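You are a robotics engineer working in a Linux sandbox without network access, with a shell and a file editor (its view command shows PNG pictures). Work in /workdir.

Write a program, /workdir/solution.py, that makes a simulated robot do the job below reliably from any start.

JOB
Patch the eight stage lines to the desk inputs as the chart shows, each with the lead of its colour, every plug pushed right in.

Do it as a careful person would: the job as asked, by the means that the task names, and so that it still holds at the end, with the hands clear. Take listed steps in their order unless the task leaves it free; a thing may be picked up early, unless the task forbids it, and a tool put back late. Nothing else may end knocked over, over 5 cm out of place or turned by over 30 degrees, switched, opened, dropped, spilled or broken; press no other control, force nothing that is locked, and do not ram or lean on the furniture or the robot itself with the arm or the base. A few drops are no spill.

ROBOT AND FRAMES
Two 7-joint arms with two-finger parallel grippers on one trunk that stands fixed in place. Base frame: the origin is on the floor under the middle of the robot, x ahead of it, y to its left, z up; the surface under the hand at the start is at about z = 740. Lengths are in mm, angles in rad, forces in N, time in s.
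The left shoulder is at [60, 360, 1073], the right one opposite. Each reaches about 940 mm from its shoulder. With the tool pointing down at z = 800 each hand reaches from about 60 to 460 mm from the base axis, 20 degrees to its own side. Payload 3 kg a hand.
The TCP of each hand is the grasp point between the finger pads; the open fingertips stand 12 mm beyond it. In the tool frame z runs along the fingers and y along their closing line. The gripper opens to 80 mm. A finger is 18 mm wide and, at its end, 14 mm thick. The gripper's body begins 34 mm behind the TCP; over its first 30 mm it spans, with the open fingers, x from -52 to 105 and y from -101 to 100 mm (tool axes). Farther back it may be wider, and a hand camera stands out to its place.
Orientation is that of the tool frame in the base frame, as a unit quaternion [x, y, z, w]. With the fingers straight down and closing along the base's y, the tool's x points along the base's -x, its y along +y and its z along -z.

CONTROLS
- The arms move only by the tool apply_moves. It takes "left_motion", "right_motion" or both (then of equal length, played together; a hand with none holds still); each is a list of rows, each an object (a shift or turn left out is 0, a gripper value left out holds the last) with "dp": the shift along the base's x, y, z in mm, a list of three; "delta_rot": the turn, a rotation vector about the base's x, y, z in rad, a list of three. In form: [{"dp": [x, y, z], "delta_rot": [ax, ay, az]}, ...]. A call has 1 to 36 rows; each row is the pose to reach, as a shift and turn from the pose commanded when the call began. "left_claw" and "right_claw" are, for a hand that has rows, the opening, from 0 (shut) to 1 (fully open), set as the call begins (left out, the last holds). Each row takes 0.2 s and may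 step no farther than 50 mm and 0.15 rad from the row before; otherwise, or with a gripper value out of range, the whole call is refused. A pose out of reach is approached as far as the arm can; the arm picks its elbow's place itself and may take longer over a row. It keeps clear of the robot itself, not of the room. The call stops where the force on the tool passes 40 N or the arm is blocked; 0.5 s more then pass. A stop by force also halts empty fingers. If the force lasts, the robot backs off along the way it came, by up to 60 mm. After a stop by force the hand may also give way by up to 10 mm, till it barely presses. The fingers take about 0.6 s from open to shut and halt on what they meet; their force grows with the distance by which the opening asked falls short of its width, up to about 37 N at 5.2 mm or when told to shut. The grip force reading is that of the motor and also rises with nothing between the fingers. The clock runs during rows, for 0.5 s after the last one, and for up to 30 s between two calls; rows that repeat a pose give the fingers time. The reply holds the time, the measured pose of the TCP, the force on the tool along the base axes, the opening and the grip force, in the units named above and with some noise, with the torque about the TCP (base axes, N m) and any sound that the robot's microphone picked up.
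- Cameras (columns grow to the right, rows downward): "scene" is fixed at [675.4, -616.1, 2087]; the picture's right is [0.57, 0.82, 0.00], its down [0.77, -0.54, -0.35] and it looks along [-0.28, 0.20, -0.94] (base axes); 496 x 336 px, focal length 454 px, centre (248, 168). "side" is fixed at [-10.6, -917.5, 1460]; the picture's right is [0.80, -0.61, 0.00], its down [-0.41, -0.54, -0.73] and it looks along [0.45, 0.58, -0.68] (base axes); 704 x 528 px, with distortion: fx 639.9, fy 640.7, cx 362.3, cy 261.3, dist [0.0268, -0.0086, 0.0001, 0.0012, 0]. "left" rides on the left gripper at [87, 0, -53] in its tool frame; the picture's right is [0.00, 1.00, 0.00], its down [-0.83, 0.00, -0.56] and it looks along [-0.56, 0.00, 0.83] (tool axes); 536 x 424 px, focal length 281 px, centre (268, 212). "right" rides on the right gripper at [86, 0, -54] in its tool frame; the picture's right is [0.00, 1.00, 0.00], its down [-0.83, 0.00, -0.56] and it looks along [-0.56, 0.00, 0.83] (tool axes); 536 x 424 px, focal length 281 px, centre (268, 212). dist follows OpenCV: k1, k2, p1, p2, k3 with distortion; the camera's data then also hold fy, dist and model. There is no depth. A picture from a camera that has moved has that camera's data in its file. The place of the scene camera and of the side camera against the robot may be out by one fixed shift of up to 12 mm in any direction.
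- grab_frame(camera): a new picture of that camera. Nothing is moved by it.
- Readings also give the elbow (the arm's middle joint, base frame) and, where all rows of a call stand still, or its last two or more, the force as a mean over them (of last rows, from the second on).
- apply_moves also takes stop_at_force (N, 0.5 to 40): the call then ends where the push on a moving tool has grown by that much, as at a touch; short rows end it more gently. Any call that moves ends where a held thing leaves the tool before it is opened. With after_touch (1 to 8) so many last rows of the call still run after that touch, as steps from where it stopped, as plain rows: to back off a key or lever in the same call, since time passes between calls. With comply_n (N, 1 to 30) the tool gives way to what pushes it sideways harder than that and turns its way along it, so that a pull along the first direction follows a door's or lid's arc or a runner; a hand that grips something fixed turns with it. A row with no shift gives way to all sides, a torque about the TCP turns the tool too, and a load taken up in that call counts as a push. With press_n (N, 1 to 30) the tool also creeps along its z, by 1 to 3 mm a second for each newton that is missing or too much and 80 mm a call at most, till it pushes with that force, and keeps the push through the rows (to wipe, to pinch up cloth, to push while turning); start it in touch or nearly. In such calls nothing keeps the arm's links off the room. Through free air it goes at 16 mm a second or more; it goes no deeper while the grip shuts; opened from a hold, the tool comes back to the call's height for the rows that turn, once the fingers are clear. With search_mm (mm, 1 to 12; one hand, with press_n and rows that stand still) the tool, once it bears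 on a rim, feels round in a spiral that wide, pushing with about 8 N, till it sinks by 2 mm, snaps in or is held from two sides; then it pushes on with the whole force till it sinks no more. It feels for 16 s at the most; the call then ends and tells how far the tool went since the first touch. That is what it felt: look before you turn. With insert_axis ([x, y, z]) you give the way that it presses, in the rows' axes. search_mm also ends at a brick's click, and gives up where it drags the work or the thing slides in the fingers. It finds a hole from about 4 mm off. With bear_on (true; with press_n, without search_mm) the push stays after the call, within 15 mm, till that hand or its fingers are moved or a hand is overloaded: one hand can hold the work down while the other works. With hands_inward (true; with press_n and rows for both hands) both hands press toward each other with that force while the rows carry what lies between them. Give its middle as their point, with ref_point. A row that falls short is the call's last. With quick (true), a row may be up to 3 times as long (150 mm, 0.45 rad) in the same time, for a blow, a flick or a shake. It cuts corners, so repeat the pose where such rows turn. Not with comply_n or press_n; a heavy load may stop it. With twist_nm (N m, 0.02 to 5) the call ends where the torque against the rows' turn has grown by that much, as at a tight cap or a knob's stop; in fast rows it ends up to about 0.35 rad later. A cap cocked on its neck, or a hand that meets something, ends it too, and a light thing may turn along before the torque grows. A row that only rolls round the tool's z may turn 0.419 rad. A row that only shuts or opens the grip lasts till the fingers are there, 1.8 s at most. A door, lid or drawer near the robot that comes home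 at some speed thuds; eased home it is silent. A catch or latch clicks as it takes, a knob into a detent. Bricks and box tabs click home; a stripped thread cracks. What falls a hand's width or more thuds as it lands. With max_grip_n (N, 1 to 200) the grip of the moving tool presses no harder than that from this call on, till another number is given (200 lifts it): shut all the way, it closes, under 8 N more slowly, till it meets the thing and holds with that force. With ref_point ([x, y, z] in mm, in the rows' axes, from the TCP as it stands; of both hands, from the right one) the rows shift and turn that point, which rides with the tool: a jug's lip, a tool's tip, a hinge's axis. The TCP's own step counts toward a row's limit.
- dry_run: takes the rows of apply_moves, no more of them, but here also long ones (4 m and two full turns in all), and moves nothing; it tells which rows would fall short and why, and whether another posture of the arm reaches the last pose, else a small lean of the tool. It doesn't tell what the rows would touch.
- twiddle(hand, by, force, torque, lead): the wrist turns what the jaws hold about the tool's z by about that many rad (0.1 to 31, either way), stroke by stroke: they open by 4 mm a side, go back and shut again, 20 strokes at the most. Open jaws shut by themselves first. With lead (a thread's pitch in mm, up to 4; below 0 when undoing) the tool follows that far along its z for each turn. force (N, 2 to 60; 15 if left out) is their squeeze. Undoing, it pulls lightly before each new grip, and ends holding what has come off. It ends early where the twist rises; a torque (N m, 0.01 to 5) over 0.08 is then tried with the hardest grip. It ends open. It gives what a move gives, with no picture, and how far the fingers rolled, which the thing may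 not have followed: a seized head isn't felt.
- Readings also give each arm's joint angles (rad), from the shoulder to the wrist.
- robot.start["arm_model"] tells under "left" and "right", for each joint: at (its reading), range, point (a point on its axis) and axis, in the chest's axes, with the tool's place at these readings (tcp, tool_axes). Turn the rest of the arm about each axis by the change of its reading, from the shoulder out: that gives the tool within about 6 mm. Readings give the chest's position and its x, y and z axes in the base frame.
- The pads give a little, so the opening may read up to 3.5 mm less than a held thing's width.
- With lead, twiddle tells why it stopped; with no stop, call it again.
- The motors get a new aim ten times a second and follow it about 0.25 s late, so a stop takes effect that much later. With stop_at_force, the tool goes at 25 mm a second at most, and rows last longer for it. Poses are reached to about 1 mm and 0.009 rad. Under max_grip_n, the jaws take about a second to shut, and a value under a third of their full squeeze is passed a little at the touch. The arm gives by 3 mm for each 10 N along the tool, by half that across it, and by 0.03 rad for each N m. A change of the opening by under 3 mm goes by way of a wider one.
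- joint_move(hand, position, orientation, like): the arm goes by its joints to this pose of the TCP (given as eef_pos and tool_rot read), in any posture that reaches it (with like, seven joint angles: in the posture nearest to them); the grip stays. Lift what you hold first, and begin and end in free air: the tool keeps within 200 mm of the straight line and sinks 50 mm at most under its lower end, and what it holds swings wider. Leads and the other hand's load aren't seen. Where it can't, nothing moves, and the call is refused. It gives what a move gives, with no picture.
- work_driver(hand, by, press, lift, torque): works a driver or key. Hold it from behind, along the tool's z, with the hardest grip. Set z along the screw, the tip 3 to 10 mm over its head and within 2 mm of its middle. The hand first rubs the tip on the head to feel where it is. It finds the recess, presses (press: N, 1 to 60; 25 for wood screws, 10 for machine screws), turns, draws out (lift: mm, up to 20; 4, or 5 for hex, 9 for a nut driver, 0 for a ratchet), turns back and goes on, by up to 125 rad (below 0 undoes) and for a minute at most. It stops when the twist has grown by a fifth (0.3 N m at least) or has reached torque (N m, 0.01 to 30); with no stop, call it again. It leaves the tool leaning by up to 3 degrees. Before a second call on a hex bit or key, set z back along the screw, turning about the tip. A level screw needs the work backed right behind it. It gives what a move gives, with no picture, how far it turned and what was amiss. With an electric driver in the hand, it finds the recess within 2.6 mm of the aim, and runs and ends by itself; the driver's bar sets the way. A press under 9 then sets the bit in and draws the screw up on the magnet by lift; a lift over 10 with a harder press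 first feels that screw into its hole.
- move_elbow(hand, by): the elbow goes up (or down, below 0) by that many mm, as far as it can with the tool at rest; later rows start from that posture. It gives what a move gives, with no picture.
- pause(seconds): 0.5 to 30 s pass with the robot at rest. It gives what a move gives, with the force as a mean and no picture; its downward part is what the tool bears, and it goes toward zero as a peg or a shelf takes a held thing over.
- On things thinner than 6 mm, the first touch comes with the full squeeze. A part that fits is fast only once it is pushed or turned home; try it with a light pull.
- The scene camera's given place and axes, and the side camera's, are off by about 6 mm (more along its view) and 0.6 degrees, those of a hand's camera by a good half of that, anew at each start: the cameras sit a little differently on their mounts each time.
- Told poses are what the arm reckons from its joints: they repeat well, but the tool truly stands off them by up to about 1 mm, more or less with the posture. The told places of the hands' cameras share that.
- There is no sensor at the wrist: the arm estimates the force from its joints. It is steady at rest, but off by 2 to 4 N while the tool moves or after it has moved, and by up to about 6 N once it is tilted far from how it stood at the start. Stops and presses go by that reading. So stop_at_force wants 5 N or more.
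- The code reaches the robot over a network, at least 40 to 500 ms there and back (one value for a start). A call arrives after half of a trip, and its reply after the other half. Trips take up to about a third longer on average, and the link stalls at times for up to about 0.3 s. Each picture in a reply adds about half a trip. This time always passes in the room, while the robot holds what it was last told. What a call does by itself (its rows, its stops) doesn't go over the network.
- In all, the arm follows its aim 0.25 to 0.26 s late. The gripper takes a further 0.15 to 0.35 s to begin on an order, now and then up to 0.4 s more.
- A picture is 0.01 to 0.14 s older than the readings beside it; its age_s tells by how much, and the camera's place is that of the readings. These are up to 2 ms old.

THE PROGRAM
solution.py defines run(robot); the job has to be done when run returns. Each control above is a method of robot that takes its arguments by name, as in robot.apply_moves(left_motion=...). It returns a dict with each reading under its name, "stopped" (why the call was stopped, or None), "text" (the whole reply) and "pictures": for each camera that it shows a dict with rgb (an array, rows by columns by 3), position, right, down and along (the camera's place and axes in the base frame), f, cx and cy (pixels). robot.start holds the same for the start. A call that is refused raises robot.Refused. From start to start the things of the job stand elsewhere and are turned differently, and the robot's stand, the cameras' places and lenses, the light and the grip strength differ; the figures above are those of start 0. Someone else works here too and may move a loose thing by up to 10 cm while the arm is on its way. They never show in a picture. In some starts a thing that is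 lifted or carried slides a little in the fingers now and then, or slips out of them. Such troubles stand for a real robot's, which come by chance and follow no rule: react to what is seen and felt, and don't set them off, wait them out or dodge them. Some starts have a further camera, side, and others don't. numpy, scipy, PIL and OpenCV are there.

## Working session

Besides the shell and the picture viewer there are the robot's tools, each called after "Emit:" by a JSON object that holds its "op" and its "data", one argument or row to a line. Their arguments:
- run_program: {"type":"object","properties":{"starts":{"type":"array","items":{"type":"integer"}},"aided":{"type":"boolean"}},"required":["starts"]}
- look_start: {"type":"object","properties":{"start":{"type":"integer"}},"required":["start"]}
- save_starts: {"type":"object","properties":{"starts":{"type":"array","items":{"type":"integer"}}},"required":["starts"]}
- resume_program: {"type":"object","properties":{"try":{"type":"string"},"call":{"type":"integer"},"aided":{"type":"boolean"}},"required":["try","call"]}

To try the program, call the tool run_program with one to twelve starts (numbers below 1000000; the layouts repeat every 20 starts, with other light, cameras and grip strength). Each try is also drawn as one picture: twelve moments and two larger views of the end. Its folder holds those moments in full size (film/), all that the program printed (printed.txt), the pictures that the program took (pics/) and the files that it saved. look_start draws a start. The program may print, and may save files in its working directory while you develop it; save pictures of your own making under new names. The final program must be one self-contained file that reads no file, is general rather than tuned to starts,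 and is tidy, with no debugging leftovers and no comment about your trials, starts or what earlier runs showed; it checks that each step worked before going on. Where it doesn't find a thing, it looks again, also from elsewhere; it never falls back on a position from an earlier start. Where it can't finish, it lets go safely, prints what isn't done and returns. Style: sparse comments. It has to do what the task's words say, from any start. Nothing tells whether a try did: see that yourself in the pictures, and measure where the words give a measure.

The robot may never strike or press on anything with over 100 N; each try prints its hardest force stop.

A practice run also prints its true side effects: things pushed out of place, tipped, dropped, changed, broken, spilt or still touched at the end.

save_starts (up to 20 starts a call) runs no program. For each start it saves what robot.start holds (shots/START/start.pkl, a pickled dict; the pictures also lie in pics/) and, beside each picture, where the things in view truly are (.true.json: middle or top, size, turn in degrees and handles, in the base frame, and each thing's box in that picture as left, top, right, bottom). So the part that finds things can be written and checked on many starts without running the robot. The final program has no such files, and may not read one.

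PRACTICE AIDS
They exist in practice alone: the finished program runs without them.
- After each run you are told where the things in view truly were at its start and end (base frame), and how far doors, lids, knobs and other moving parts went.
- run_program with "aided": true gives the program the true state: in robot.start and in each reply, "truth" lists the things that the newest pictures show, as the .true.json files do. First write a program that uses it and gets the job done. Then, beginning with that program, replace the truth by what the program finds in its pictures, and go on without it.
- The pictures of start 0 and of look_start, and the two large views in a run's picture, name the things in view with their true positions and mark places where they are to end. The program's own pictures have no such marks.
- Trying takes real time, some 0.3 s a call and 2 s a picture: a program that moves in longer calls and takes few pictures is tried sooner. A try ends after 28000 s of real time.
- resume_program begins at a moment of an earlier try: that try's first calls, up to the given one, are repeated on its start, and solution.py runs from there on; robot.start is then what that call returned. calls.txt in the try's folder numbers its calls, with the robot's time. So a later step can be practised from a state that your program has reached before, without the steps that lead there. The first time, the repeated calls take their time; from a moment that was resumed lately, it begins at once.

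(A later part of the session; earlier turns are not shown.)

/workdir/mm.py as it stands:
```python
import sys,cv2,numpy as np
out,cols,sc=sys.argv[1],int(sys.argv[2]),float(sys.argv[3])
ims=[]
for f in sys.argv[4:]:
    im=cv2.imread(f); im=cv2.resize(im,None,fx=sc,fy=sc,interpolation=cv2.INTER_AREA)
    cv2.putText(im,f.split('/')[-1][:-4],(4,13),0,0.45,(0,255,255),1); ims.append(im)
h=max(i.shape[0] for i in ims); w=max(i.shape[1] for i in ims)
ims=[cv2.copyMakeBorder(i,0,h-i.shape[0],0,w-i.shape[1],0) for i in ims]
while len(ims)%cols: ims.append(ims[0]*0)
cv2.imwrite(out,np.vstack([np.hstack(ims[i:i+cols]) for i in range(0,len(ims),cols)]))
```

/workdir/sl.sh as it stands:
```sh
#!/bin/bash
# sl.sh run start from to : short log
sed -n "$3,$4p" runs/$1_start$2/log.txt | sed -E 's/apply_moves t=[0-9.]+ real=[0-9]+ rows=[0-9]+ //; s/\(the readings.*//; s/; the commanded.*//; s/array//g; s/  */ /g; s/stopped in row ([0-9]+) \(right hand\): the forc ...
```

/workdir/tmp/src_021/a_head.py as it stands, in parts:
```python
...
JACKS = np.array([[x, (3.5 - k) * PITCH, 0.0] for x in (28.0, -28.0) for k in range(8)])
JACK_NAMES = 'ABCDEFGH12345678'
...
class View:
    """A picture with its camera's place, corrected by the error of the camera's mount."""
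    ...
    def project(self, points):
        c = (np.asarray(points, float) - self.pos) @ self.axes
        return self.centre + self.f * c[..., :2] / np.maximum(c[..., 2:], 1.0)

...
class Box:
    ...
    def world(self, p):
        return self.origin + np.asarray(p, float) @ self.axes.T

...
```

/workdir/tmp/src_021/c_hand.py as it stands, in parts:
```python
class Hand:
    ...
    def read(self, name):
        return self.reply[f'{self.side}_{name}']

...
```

View /workdir/runs/021_start49/film.png

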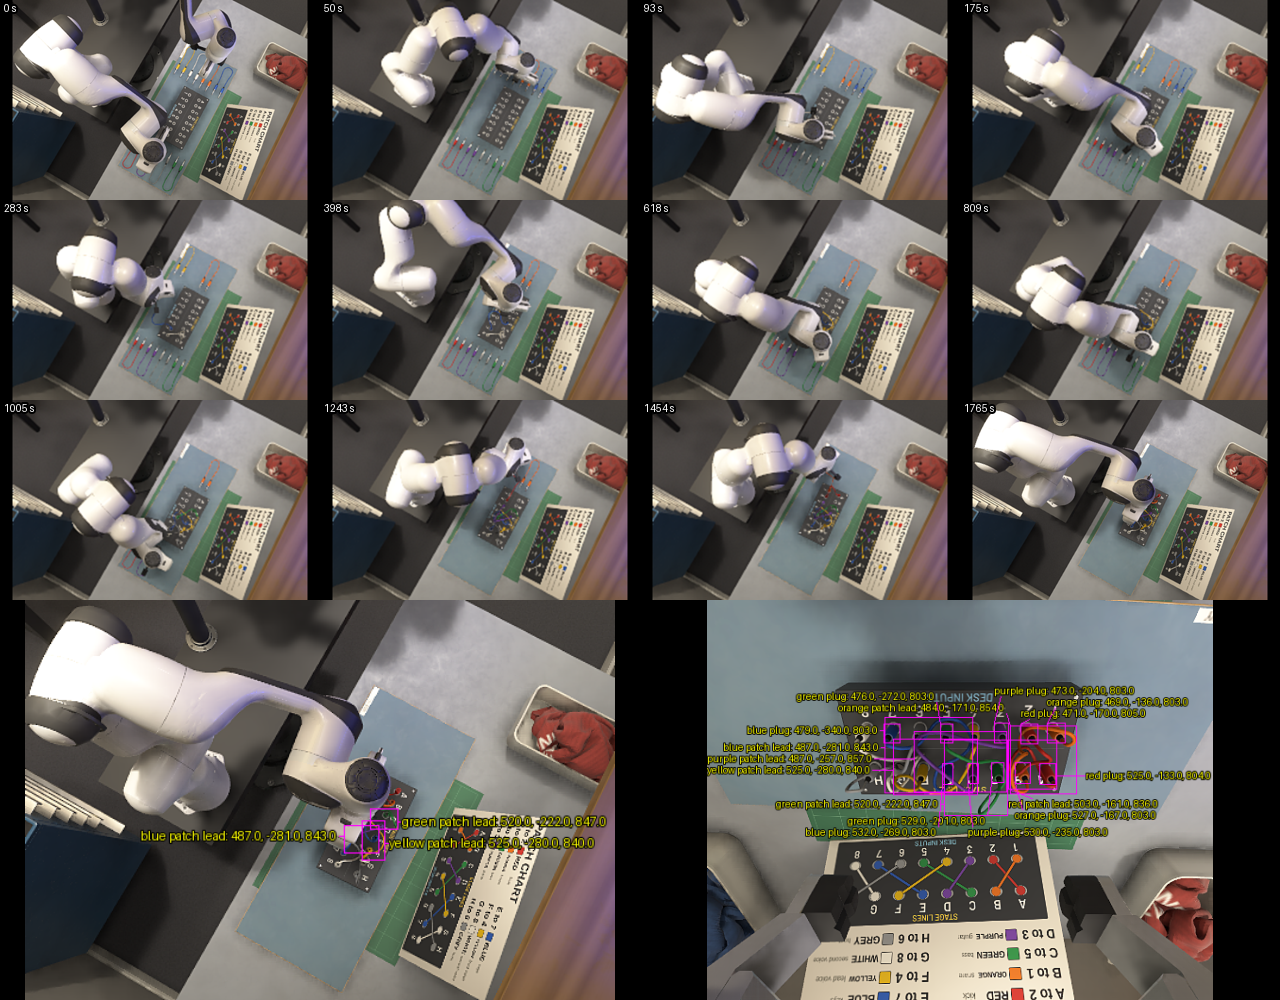

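```bash
cd /workdir && W=150 ./sl.sh 021 49 676 745; echo ...; W=150 ./sl.sh 021 49 870 990 | grep -vE '^ box|^n[0-9]+_inspect'
```

```text
 #522 p=[-0.5 241.8 -34.7] F=[-0.7, 0.2, 2.5] w=26.0
 #523 p=[-0.9 241.1 -35. ] F=[-1.9, -1.2, 4.0] w=13.2
 #524 p=[-0.3 240.9 359.6] F=[-0.3, -0.3, -0.4] w=13.2
 #525 p=[-121.1 400.3 360.2] F=[-1.1, -0.5, 0.0] w=13.2
hanging
 #526 p=[-120.7 150.5 94.4] F=[-1.6, 0.5, 0.8] w=13.2
laid
 #527 p=[-131.7 132.1 25.2] F=[-1.4, 1.1, 1.0] w=13.2
at wall
 #528 p=[-79.6 132.2 46.7] F=[-3.1, -0.2, 0.6] w=13.4
upright
 #529 p=[-85.4 132.1 46.1] F=[-0.1, -0.4, -0.2] w=12.6
 #531 p=[-84.9 124.7 61.2] F=[1.4, -0.7, -4.7] w=12.6 stop1 F
n091_snag [] [-84.9 124.7 61.2]
 #533 p=[-85.2 125.4 62.2] F=[1.7, -0.8, -5.2] w=12.6 stop1 F
n092_snag [] [-85.2 125.4 62.2]
 #535 p=[-85.7 123.5 60.6] F=[-0.2, -1.9, -2.4] w=12.6 stop6 F
 #536 p=[-85.8 122.6 63.7] F=[1.4, -1.8, -4.4] w=12.6 stop1 F
n093_snag [] [-85.8 122.6 63.7]
 #538 p=[-85.2 121.4 60.5] F=[2.1, -1.7, -3.1] w=12.6 stop4 F
 #539 p=[-86.1 120.7 62.5] F=[0.9, -1.1, -4.5] w=12.6 stop1 F
n094_snag [] [-86.1 120.7 62.5]
 #541 p=[-84. 126.1 60.3] F=[0.9, -0.3, -2.3] w=12.6 stop12 F
 #542 p=[-83.5 125.7 63.5] F=[1.5, 1.4, -3.0] w=12.6 stop1 F
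n095_snag [] [-83.5 125.7 63.5]
 #544 p=[-130.6 125.5 62.8] F=[3.0, -0.1, -3.4] w=12.6
 #545 p=[-131. 124.4 66.3] F=[2.7, -0.2, -4.7] w=12.6 stop1 F
n096_snag [] [-131. 124.4 66.3]
 #547 p=[-49.7 125.3 62.9] F=[-1.6, -0.6, 0.5] w=12.6
 #548 p=[-49.9 124.8 66.5] F=[-1.0, -0.9, -3.7] w=12.6 stop1 F
n097_snag [] [-49.9 124.8 66.5]
 #550 p=[-94.9 125.3 63.4] F=[0.2, 0.2, -0.2] w=12.6
 #551 p=[-100. 120.2 119.9] F=[1.9, -4.3, -22.0] w=12.6 stop2 F
 #552 p=[-26. 121.3 145.9] F=[-0.7, -2.5, -20.6] w=12.6
 #553 p=[-24.8 127.2 102.7] F=[-0.3, 6.2, -14.7] w=12.6 stop2 F
 #554 p=[-27.8 121. 85.1] F=[1.3, 9.7, -12.1] w=12.6
n098_held [('orange', '', 'hd', 0, 'sl', -88, 0.44)] [1.8 -0.9 60.4] -1.8
 box 1.0 0.28 [-8.2 2.4 0. ] 2.47
 #556 p=[-26.7 121.1 68.9] F=[-0.5, 9.1, -10.9] w=12.6
 #557 p=[-26.2 121.4 67.6] F=[-0.1, 5.3, -8.9] w=12.6 stop1 F
entered -7.1
 #558 p=[-28.9 118.5 74.5] F=[-0.4, 8.3, -15.5] w=12.6
n099_held [('orange', '', 'hd', 0, 'sl', -88, 0.67)] [2.7 -0.7 59.2] -1.8
 box 1.0 0.3 [-8. 11. 0.] 2.51
BOX MOVED [-8. 11. 0.] 2.5121345193211937
 #560 p=[-27.1 116. 67.4] F=[1.2, 3.5, -5.3] w=12.6
 #561 p=[-27.8 115.3 64.3] F=[0.3, 2.1, -1.8] w=12.6 stop1 F
entered -5.1
 #562 p=[-28.3 118.1 72.7] F=[0.3, 4.5, -8.2] w=12.6
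n100_held [('orange', '', 'hd', 0, 'sl', -88, 0.74)] [1.9 -0.8 60. ] -1.5
 box 1.0 0.48 [0.4 5.3 0. ] 0.25
BOX MOVED [-7.8 16.3 0. ] 2.760227538711934
 #564 p=[-28.1 118.2 67.4] F=[-1.5, -0.5, 1.2] w=12.6
 #565 p=[-27.9 117.4 57.8] F=[-1.3, 0.5, 0.2] w=12.6 stop1 F
entered 2.2
 #566 p=[-28.2 119.4 29.8] F=[-0.3, 1.7, 1.5] w=12.6 the right tool went since the first touch: [-0.4, 1.7, -18.6] heard: snap stopped in row 3 (right
 #567 p=[-28. 119.3 29.8] F=[-5.3, -0.6, 20.9] w=12.8
pushed True [0.6 0.1 30.2] [-5.3, -0.6, 20.9]
in 1 True
 #568 p=[-28. 119.4 29.8] F=[-0.8, -0.8, 0.8] w=19.7
 #569 p=[-32.3 130.2 73.5] F=[-0.8, 0.5, -3.7] w=19.7
 #570 p=[-31.8 130.3 75.8] F=[-0.3, -0.9, -1.4] w=19.7 stop1 F
n101_snag [] [-31.8 130.3 75.8]
 #572 p=[-32.6 131.8 62.8] F=[-0.1, 0.5, 2.9] w=19.7
 #573 p=[-32.4 130.7 170.7] F=[-0.9, 0.0, 0.1] w=19.7
 #574 p=[-70.5 99.8 280.7] F=[-1.0, 0.6, 0.2] w=19.7
 #575 joint_move t=1426.7 real=3998 rows=0 p=[-70.3 100.4 279.8] F=[-1.5, 0.7, 0.6] w=19.7
 #576 p=[-112.8 118.6 170.2] F=[-1.1, -0.1, 1.5] w=80.0
 box 0.99 0.57 [1.6 -0.5 0. ] 0.02
n102_inspect []
...
pushed False [-0.7 -1.1 27.3] [-7.1, 0.4, 24.8]
 #669 p=[27.2 -121.9 33.7] F=[-1.3, -0.8, 0.8] w=19.7
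 #670 p=[27.1 -121.6 34.8] F=[-1.6, -0.3, 0.2] w=19.7
 #671 p=[27.4 -121.7 34.7] F=[-0.1, -0.2, 0.3] w=12.8
 #672 p=[28.1 -122.1 34.9] F=[-3.4, -1.8, 4.9] w=12.8 stop4 F
n126_blocked []
 #674 p=[28.6 -122.4 85.5] F=[-1.3, 0.9, -0.7] w=12.8
n127_held [('grey', '', 'hd', 0, 'sl', -89, 0.43)] [2.7 -0. 58.3] -1.3
 #676 p=[28.8 -135.5 61. ] F=[-2.3, 2.1, 3.0] w=12.8 stop3 F
 #677 p=[28. -119.4 59.6] F=[-1.0, -2.9, 1.4] w=12.8
n128_swept [] 270
 #679 p=[28.3 -119.7 46.3] F=[-1.5, -3.3, 6.1] w=12.8
entered 12.0
 #680 p=[28.7 -120.5 31.6] F=[-8.4, -6.1, 31.4] w=12.8 heard: snap
pushed True [3.5 -0.7 26.6] [-8.4, -6.1, 31.4]
in H True
 #681 p=[28. -118.5 30.3] F=[-0.4, -1.6, 4.2] w=19.7
 #682 p=[28.1 -130.4 74.1] F=[-1.1, 0.1, 0.5] w=19.7
 #683 p=[27.3 -130. 167.5] F=[-0.9, 0.5, 0.3] w=19.7
===== inspection
 #684 p=[-57.4 118.6 167.9] F=[-1.8, -0.2, 0.7] w=79.6
 #686 p=[-31.8 178.9 168.2] F=[-1.0, -0.5, 0.7] w=79.6
 stands A 0.89 1.5
 stands B 0.85 1.0
 #688 p=[-57.8 50.3 167.5] F=[-0.8, 0.6, 0.2] w=79.6
 #690 p=[-32.4 110.2 167.7] F=[-1.4, 0.1, 0.3] w=79.6
 #692 p=[-32.8 -10. 167.9] F=[-0.6, -0.1, 1.0] w=79.6
 #694 p=[28. -35.1 167.9] F=[-0.9, -0.2, 0.4] w=79.6
 #696 p=[20.8 135.4 168. ] F=[0.2, 0.3, 0.3] w=79.6
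 #698 p=[93. -4.6 167.7] F=[-1.6, 0.6, 1.3] w=79.6
 stands C 0.63 -2.5
 #700 p=[-57.4 16.8 167.7] F=[-1.3, -0.4, 0.4] w=79.6
 #702 p=[-32. 76.8 167.5] F=[-0.4, 0.5, 0.9] w=79.6
 stands D 0.79 0.0
 stands E 1.09 0.0
 stands F 2.02 0.5
 stands G 1.07 1.0
 stands H 2.13 2.5
 stands 1 2.12 0.0
 stands 2 1.98 16.0
 stands 3 2.07 0.5
 stands 4 2.56 1.0
 #704 p=[-113.4 -17.7 167.4] F=[-0.6, 1.0, 0.3] w=79.6
 #706 p=[-88.4 42.1 167.4] F=[-0.9, -1.2, 1.2] w=79.6
 stands 5 0.91 2.0
 stands 6 0.98 -0.5
 stands 7 2.12 1.5
 stands 8 2.64 0.5
PRESS 2 16.0
 #708 p=[-27.8 84.9 167.8] F=[-2.0, -1.1, 0.2] w=26.5
 #709 p=[-28. 85. 78.1] F=[-1.1, -0.1, 1.6] w=26.5
 #710 p=[-27.8 84.4 44.5] F=[-1.9, -0.5, 2.7] w=26.5
 #711 p=[-28. 84.2 44.6] F=[1.0, 1.4, 1.8] w=12.8
took 90 12.8
 #712 p=[-27.7 83.9 28.3] F=[-1.6, -0.8, 2.0] w=12.8 stop1 F
 #713 p=[-27.9 84.5 28.8] F=[-0.1, -1.2, 2.4] w=19.7
 #714 p=[-28.6 80.6 58.5] F=[-2.3, -0.6, -4.1] w=19.7 stop2 F
 #715 p=[-28.3 82.1 62.6] F=[-1.8, -1.1, -2.1] w=19.7 stop1 F
n141_snag [] [-28.3 82.1 62.6]
 #717 p=[-28. 80.3 62.6] F=[-1.7, -1.1, -0.4] w=19.9
 #718 p=[-28.5 79.8 63.9] F=[-0.9, -1.4, -2.0] w=19.7 stop1 F
n142_snag [] [-28.5 79.8 63.9]
 #720 p=[-27.9 80.9 63. ] F=[-0.3, -0.3, -1.5] w=19.9
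 #721 p=[-28.4 80.5 63.4] F=[0.3, -0.5, -2.7] w=19.7 stop1 F
n143_snag [] [-28.4 80.5 63.4]
 #723 p=[-28.2 81.2 63.8] F=[-1.0, 0.4, 0.1] w=19.9
 #724 p=[-28.8 81.9 172. ] F=[-1.1, -0.7, 0.1] w=19.7
 #725 p=[-113.2 85.9 171. ] F=[-0.6, -1.0, -0.2] w=80.0
 #727 p=[-88.1 145.7 171.7] F=[-1.1, -0.9, 0.2] w=80.0
 #729 p=[-87.9 25.6 171.3] F=[-1.5, 0.0, 1.5] w=80.0
 stands 2 0.94 3.5
n147_end []
 #732 p=[-60.3 0.5 282. ] F=[-1.4, -1.4, -0.2] w=80.0
```

```bash
cd /workdir && d=runs/021_start49; python3 mm.py tmp/o.png 3 0.85 $d/n088_*.jpg $d/n090_*.jpg $d/n091_*.jpg $d/n094_*.jpg $d/n096_*.jpg $d/n098_*.jpg $d/n141_*.jpg $d/n143_*.jpg $d/n147_*.jpg; grep -nE '^n08[0-9]' $d/log.txt | cut -c1-120
```

```text
593:n080_pick [('red', array([-117., -234.,  -42.]), 'hd', 89, 'sl', 0, 0.6)]
610:n081_held [('red', '', 'hd', 0, 'sl', -88, 0.42)] [ 3.1 -0.3 60.9] -2.4
616:n082_held [('red', '', 'hd', 0, 'sl', -88, 0.66)] [ 4.  -1.4 59.5] -1.6
622:n083_held [('red', '', 'hd', 0, 'sl', -87, 0.65)] [ 3.1 -0.1 60.6] -2.5
635:n084_partner [('red', array([-93., 265., -40.]), 'hd', 137, 'sl', 5, 0.65)]
638:n085_side []
640:n086_pick [('red', array([-92., 265., -38.]), 'hd', 136, 'sl', 8, 0.63)]
655:n087_held [('red', '', 'hd', 0, 'sl', -89, 0.53)] [ 0.9 -0.9 63.7] -1.0
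668:n088_lead [('orange', array([ 37., 234., -41.]), 'hd', -89, 'sl', 3, 0.65), ('orange', array([ -1., 234., -40.]), 'h
671:n089_side []
```

View /workdir/tmp/o.png

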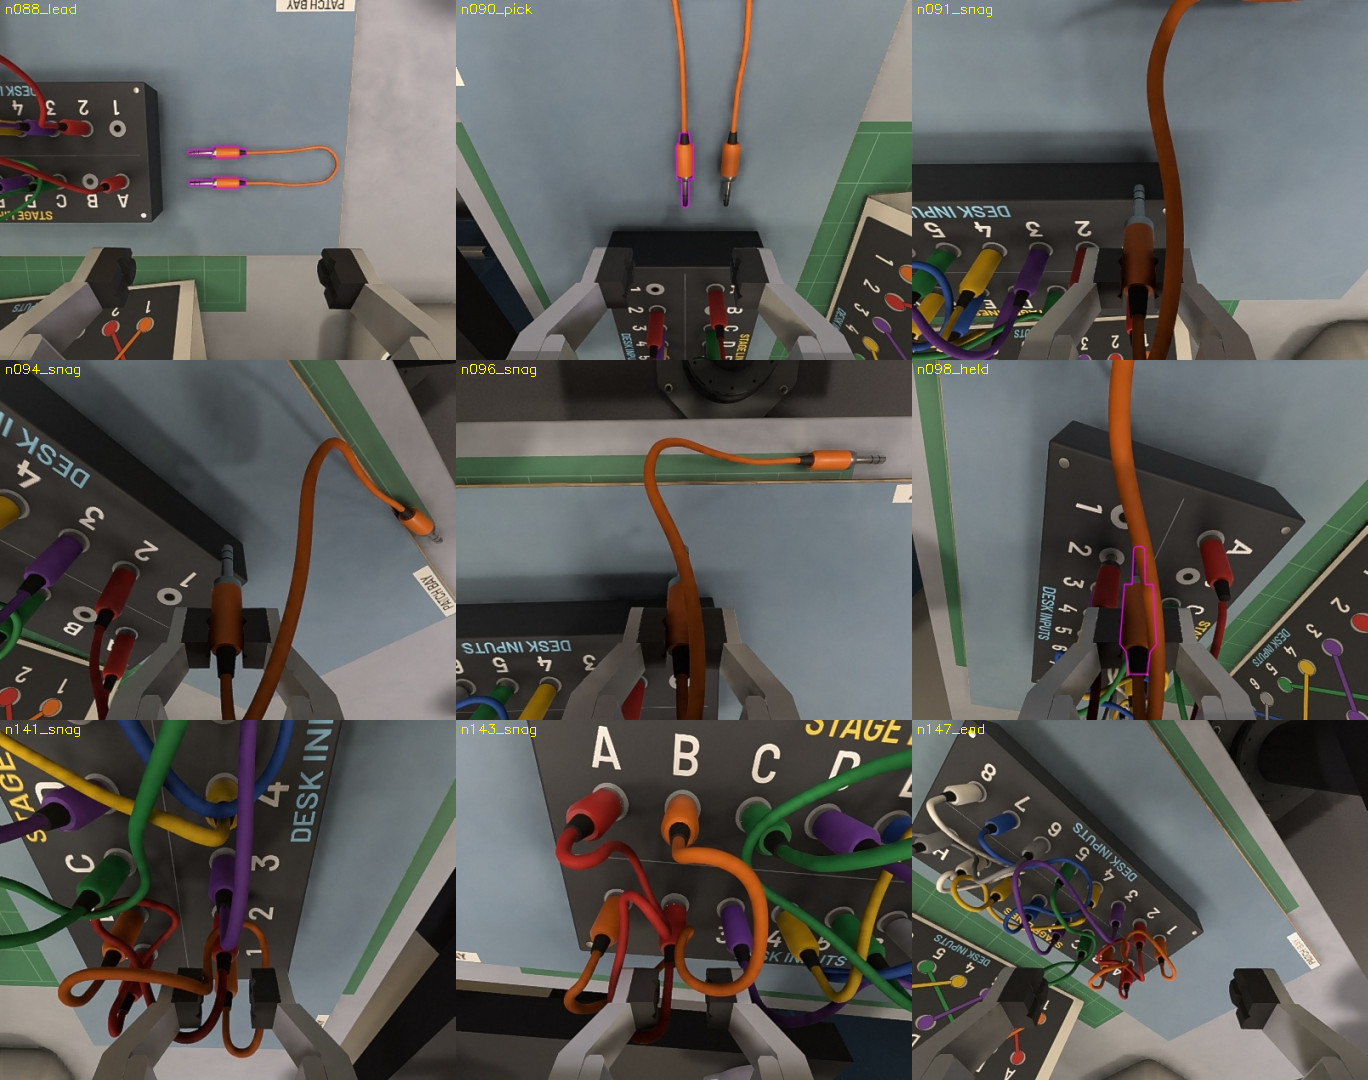

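```bash
cd /workdir && cat t16.py; ls runs/021_start49 | grep -E 'blocked|swept' | grep pkl | tr '\n' ' '; ls runs/021_start50 | grep -E 'blocked|swept' | grep pkl | tr '\n' ' '; ls runs/021_start51 | grep -E 'blocked|swept' | grep pkl | tr '\n' ' '
```

```text
import sys,pickle,glob,cv2,numpy as np
exec(open('src/a_head.py').read())
ims=[]
for f,j in zip(sys.argv[1::2],sys.argv[2::2]):
    o=pickle.load(open(f,'rb')); p=o['pictures']['right']; pos,rot=o['pose']
    q=dict(p)
    for n in ('right','down','along'): q[n]=rot@p[n]
    q['position']=pos+rot@p['position']
    v=View(q,o['mount']); b=Box(*o['box'])
    c=v.project(b.world(JACKS[JACK_NAMES.index(j)]))
    im=cv2.resize(v.rgb[:,:,::-1],None,fx=3,fy=3,interpolation=cv2.INTER_CUBIC)
    im=np.clip(255*(im/255.)**0.7,0,255).astype(np.uint8)
    for k in range(16):
        u=(v.project(b.world(JACKS[k]))+.5)*3
        cv2.putText(im,JACK_NAMES[k],tuple(map(int,u-[5,-5])),0,0.5,(255,255,0),1)
    x,y=((c+.5)*3).astype(int); im=cv2.copyMakeBorder(im,400,400,400,400,0)[y+400-330:y+400+200,x+400-290:x+400+290].copy()
    cv2.putText(im,f[5:]+' '+j,(4,14),0,0.5,(0,255,255),1)
    ims.append(im)
while len(ims)%3: ims.append(ims[0]*0)
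cv2.imwrite('tmp/o.png',np.vstack([np.hstack(ims[i:i+3]) for i in range(0,len(ims),3)]))
n036_blocked.pkl n038_swept.pkl n039_blocked.pkl n041_swept.pkl n042_blocked.pkl n044_swept.pkl n045_blocked.pkl n047_swept.pkl n048_blocked.pkl n050_swept.pkl n051_blocked.pkl n053_swept.pkl n107_blocked.pkl n109_swept.pkl n110_blocked.pkl n112_swept.pkl n113_blocked.pkl n115_swept.pkl n116_blocked.pkl n118_swept.pkl n121_blocked.pkl n123_swept.pkl n126_blocked.pkl n128_swept.pkl n051_blocked.pkl n053_swept.pkl n054_blocked.pkl n056_swept.pkl n057_blocked.pkl n059_swept.pkl n060_blocked.pkl n062_swept.pkl n011_blocked.pkl n013_swept.pkl n044_blocked.pkl n046_swept.pkl n047_blocked.pkl n049_swept.pkl n052_blocked.pkl n054_swept.pkl n056_blocked.pkl n058_swept.pkl n059_blocked.pkl n061_swept.pkl n062_blocked.pkl n064_swept.pkl n095_blocked.pkl n097_swept.pkl n098_blocked.pkl n100_swept.pkl n101_blocked.pkl n103_swept.pkl n104_blocked.pkl n106_swept.pkl 
```

```bash
cd /workdir && cat > t24.py <<'E'
import sys,pickle,glob,cv2,numpy as np
exec(open('src/a_head.py').read())
ims=[]
for f,j in zip(sys.argv[1::2],sys.argv[2::2]):
    f=glob.glob('runs/'+f+'*.pkl')[0]
    o=pickle.load(open(f,'rb')); p=o['pictures']['right']; pos,rot=o['pose']
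    q=dict(p)
    if 'held' in f:
        for n in ('right','down','along'): q[n]=rot@p[n]
        q['position']=pos+rot@p['position']
    v=View(q,o['mount']); b=Box(*o['box'])
    c=v.project(b.world(JACKS[JACK_NAMES.index(j)]))
    k=2.2
    im=cv2.resize(v.rgb[:,:,::-1],None,fx=k,fy=k,interpolation=cv2.INTER_CUBIC)
    im=np.clip(255*(im/255.)**0.65,0,255).astype(np.uint8)
    for n in range(16):
        u=(v.project(b.world(JACKS[n]))+.5)*k
        cv2.putText(im,JACK_NAMES[n],tuple(map(int,u-[5,-5])),0,0.45,(255,255,0),1)
    x,y=((c+.5)*k).astype(int); im=cv2.copyMakeBorder(im,400,400,400,400,0)[y+400-170:y+400+210,x+400-190:x+400+190].copy()
    cv2.putText(im,f[9:-4]+' '+j,(4,14),0,0.5,(0,255,255),1)
    ims.append(im)
while len(ims)%4: ims.append(ims[0]*0)
cv2.imwrite('tmp/o.png',np.vstack([np.hstack(ims[i:i+4]) for i in range(0,len(ims),4)]))
E
python3 t24.py 021_start49/n035 H 021_start49/n036 H 021_start49/n037 H 021_start49/n038 H 021_start50/n050 C 021_start50/n051 C 021_start50/n052 C 021_start50/n053 C 021_start51/n043 5 021_start51/n044 5 021_start51/n045 5 021_start51/n046 5  021_start51/n010 G 021_start51/n011 G 021_start49/n106 B 021_start49/n107 B
```

```text
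(no output)
```

View /workdir/tmp/o.png

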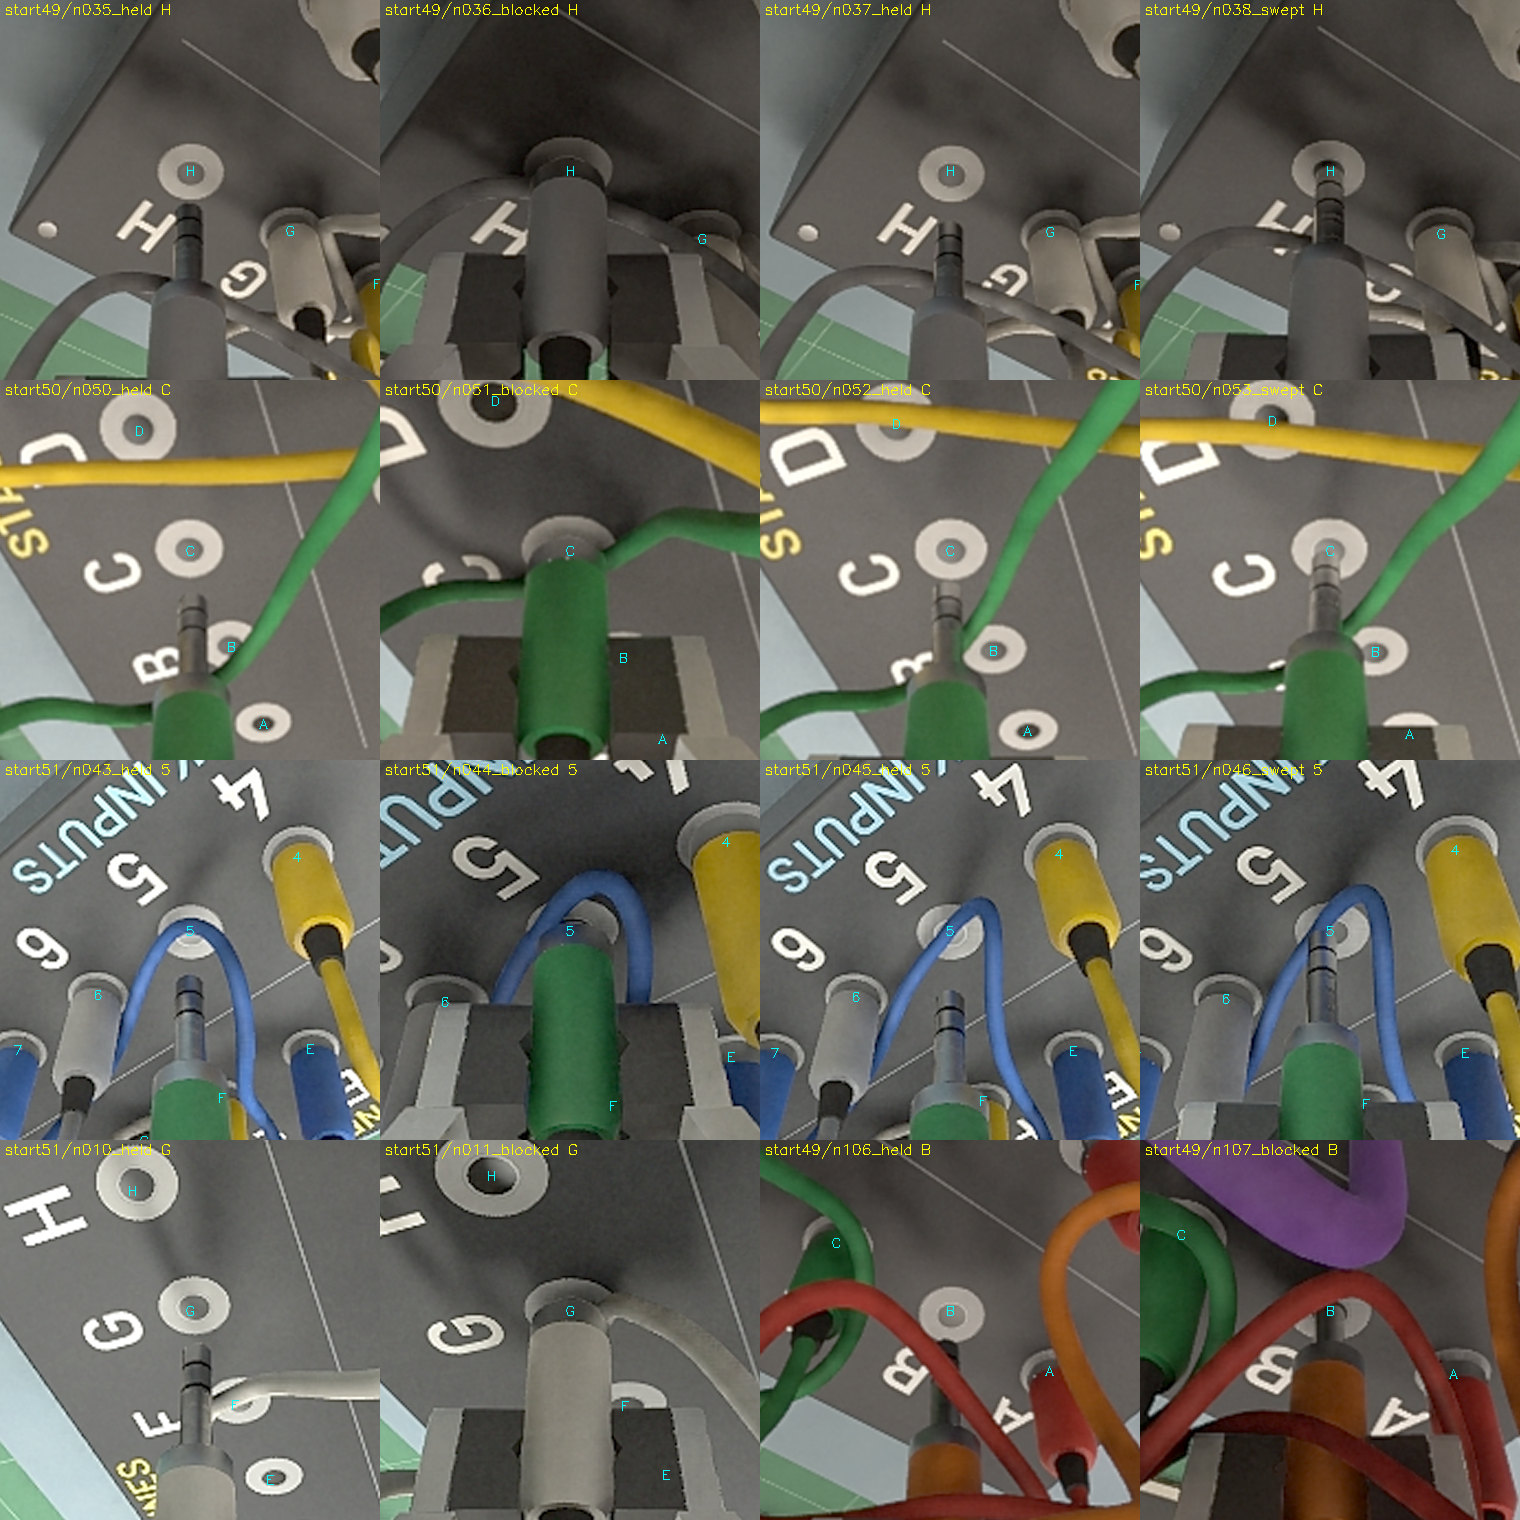

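```bash
cd /workdir && python3 mm.py tmp/o.png 3 0.85 runs/021_start48/n037_*.jpg runs/021_start48/n047_*.jpg runs/021_start48/n009_*.jpg runs/021_start50/n030_*.jpg runs/021_start50/n040_*.jpg runs/021_start51/n038_*.jpg; W=110 ./sl.sh 021 48 312 324;  W=110 ./sl.sh 021 48 391 403; for r in 020_start42 020_start45 020_start46 021_start48 021_start49 021_start50 021_start51; do echo $r $(sed -n '/===== inspection/,$p' runs/$r/log.txt | grep stands | awk '{printf "%s:%s ", $2,$4}'); done
```

```text
 #248 p=[31.6 -117.9 34.8] F=[1.1, -1.0, 10.1] w=12.5 heard: snap
pushed True [-1.4 -0.8 31.7] [1.1, -1.0, 10.1]
in H True
 #249 p=[30.1 -118.1 34.8] F=[0.0, -0.9, 0.2] w=19.5
 #250 p=[28.1 -119. 64.8] F=[-0.3, -0.7, -1.1] w=19.5 stop2 F
 #251 p=[28.5 -118.8 68.2] F=[-1.0, -1.5, -2.1] w=19.5 stop1 F
n037_snag [] [28.5 -118.8 68.2]
 #253 p=[28.3 -119.2 61.8] F=[-0.3, -2.1, -1.7] w=19.5
 #254 p=[28. -119.3 169.6] F=[-0.8, 0.5, -2.6] w=19.5
 #255 p=[-56.5 -119. 169.8] F=[-2.1, -0.3, -1.8] w=80.0
 box 0.95 0.68 [0.8 0.5 0. ] 0.11
n038_inspect []
 stands H 0.44 2.0
 #308 p=[29. 51.3 28.4] F=[-2.5, -5.1, 13.1] w=12.8 heard: snap
pushed True [0.8 -0.2 31.5] [-2.5, -5.1, 13.1]
in C True
 #309 p=[28.7 51.7 28.8] F=[-1.7, -1.1, 0.5] w=17.8
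 #310 p=[24.1 40.7 71.4] F=[0.1, 2.2, -5.3] w=19.8
 #311 p=[24.5 40.7 80.2] F=[-2.3, -0.5, -2.1] w=19.8 stop1 F
n047_snag [] [24.5 40.7 80.2]
 #313 p=[25.3 40.4 61.2] F=[-0.8, -0.2, 0.4] w=19.8
 #314 p=[24.5 40. 169. ] F=[-1.3, -1.1, -1.2] w=19.8
 #315 p=[-57. 50.4 168.7] F=[-0.2, -0.7, -2.3] w=79.5
 box 1.0 0.87 [0.4 0. 0. ] 0.0
n048_inspect []
 stands C 0.51 0.0
020_start42 A:-1.5 B:3.0 C:-2.0 D:0.5 E:-0.5 F:-0.5 G:0.5 H:0.0 1:-0.5 2:-0.5 3:-0.5 4:0.5 5:-1.5 6:-3.0 7:0.5 8:0.5
020_start45 A:-1.0 B:-0.5 C:-3.0 D:0.0 E:-4.0 F:0.5 G:0.5 H:1.0 1:0.5 2:-0.5 3:-0.5 4:0.5 5:-0.5 6:-1.0 7:0.0 8:0.5 E:-4.0
020_start46 A:-1.0 B:0.5 C:-1.5 D:-0.5 E:-1.0 F:0.5 G:1.0 H:0.5 1:1.5 2:1.0 3:0.5 4:0.5 5:1.0 6:-3.5 7:0.5 8:0.5
021_start48 A:0.0 B:-0.5 C:-0.5 D:0.0 E:0.5 F:-0.5 G:1.0 H:2.0 1:-0.5 2:0.0 3:0.5 4:0.0 5:-0.5 6:0.0 7:0.0 8:0.5
021_start49 A:1.5 B:1.0 C:-2.5 D:0.0 E:0.0 F:0.5 G:1.0 H:2.5 1:0.0 2:16.0 3:0.5 4:1.0 5:2.0 6:-0.5 7:1.5 8:0.5 2:3.5
021_start50 A:0.5 B:0.0 C:-4.0 D:-1.0 E:0.5 F:2.5 G:0.5 H:-2.5 1:-1.5 2:-1.0 3:0.5 4:1.0 5:-3.5 6:1.0 7:0.5 8:0.5 C:-4.0
021_start51 A:1.0 B:0.5 C:-0.5 D:0.5 E:0.0 F:0.0 G:0.5 H:1.0 1:0.5 2:0.5 3:1.0 4:1.0 5:1.5 6:0.0 7:1.5 8:1.5
```

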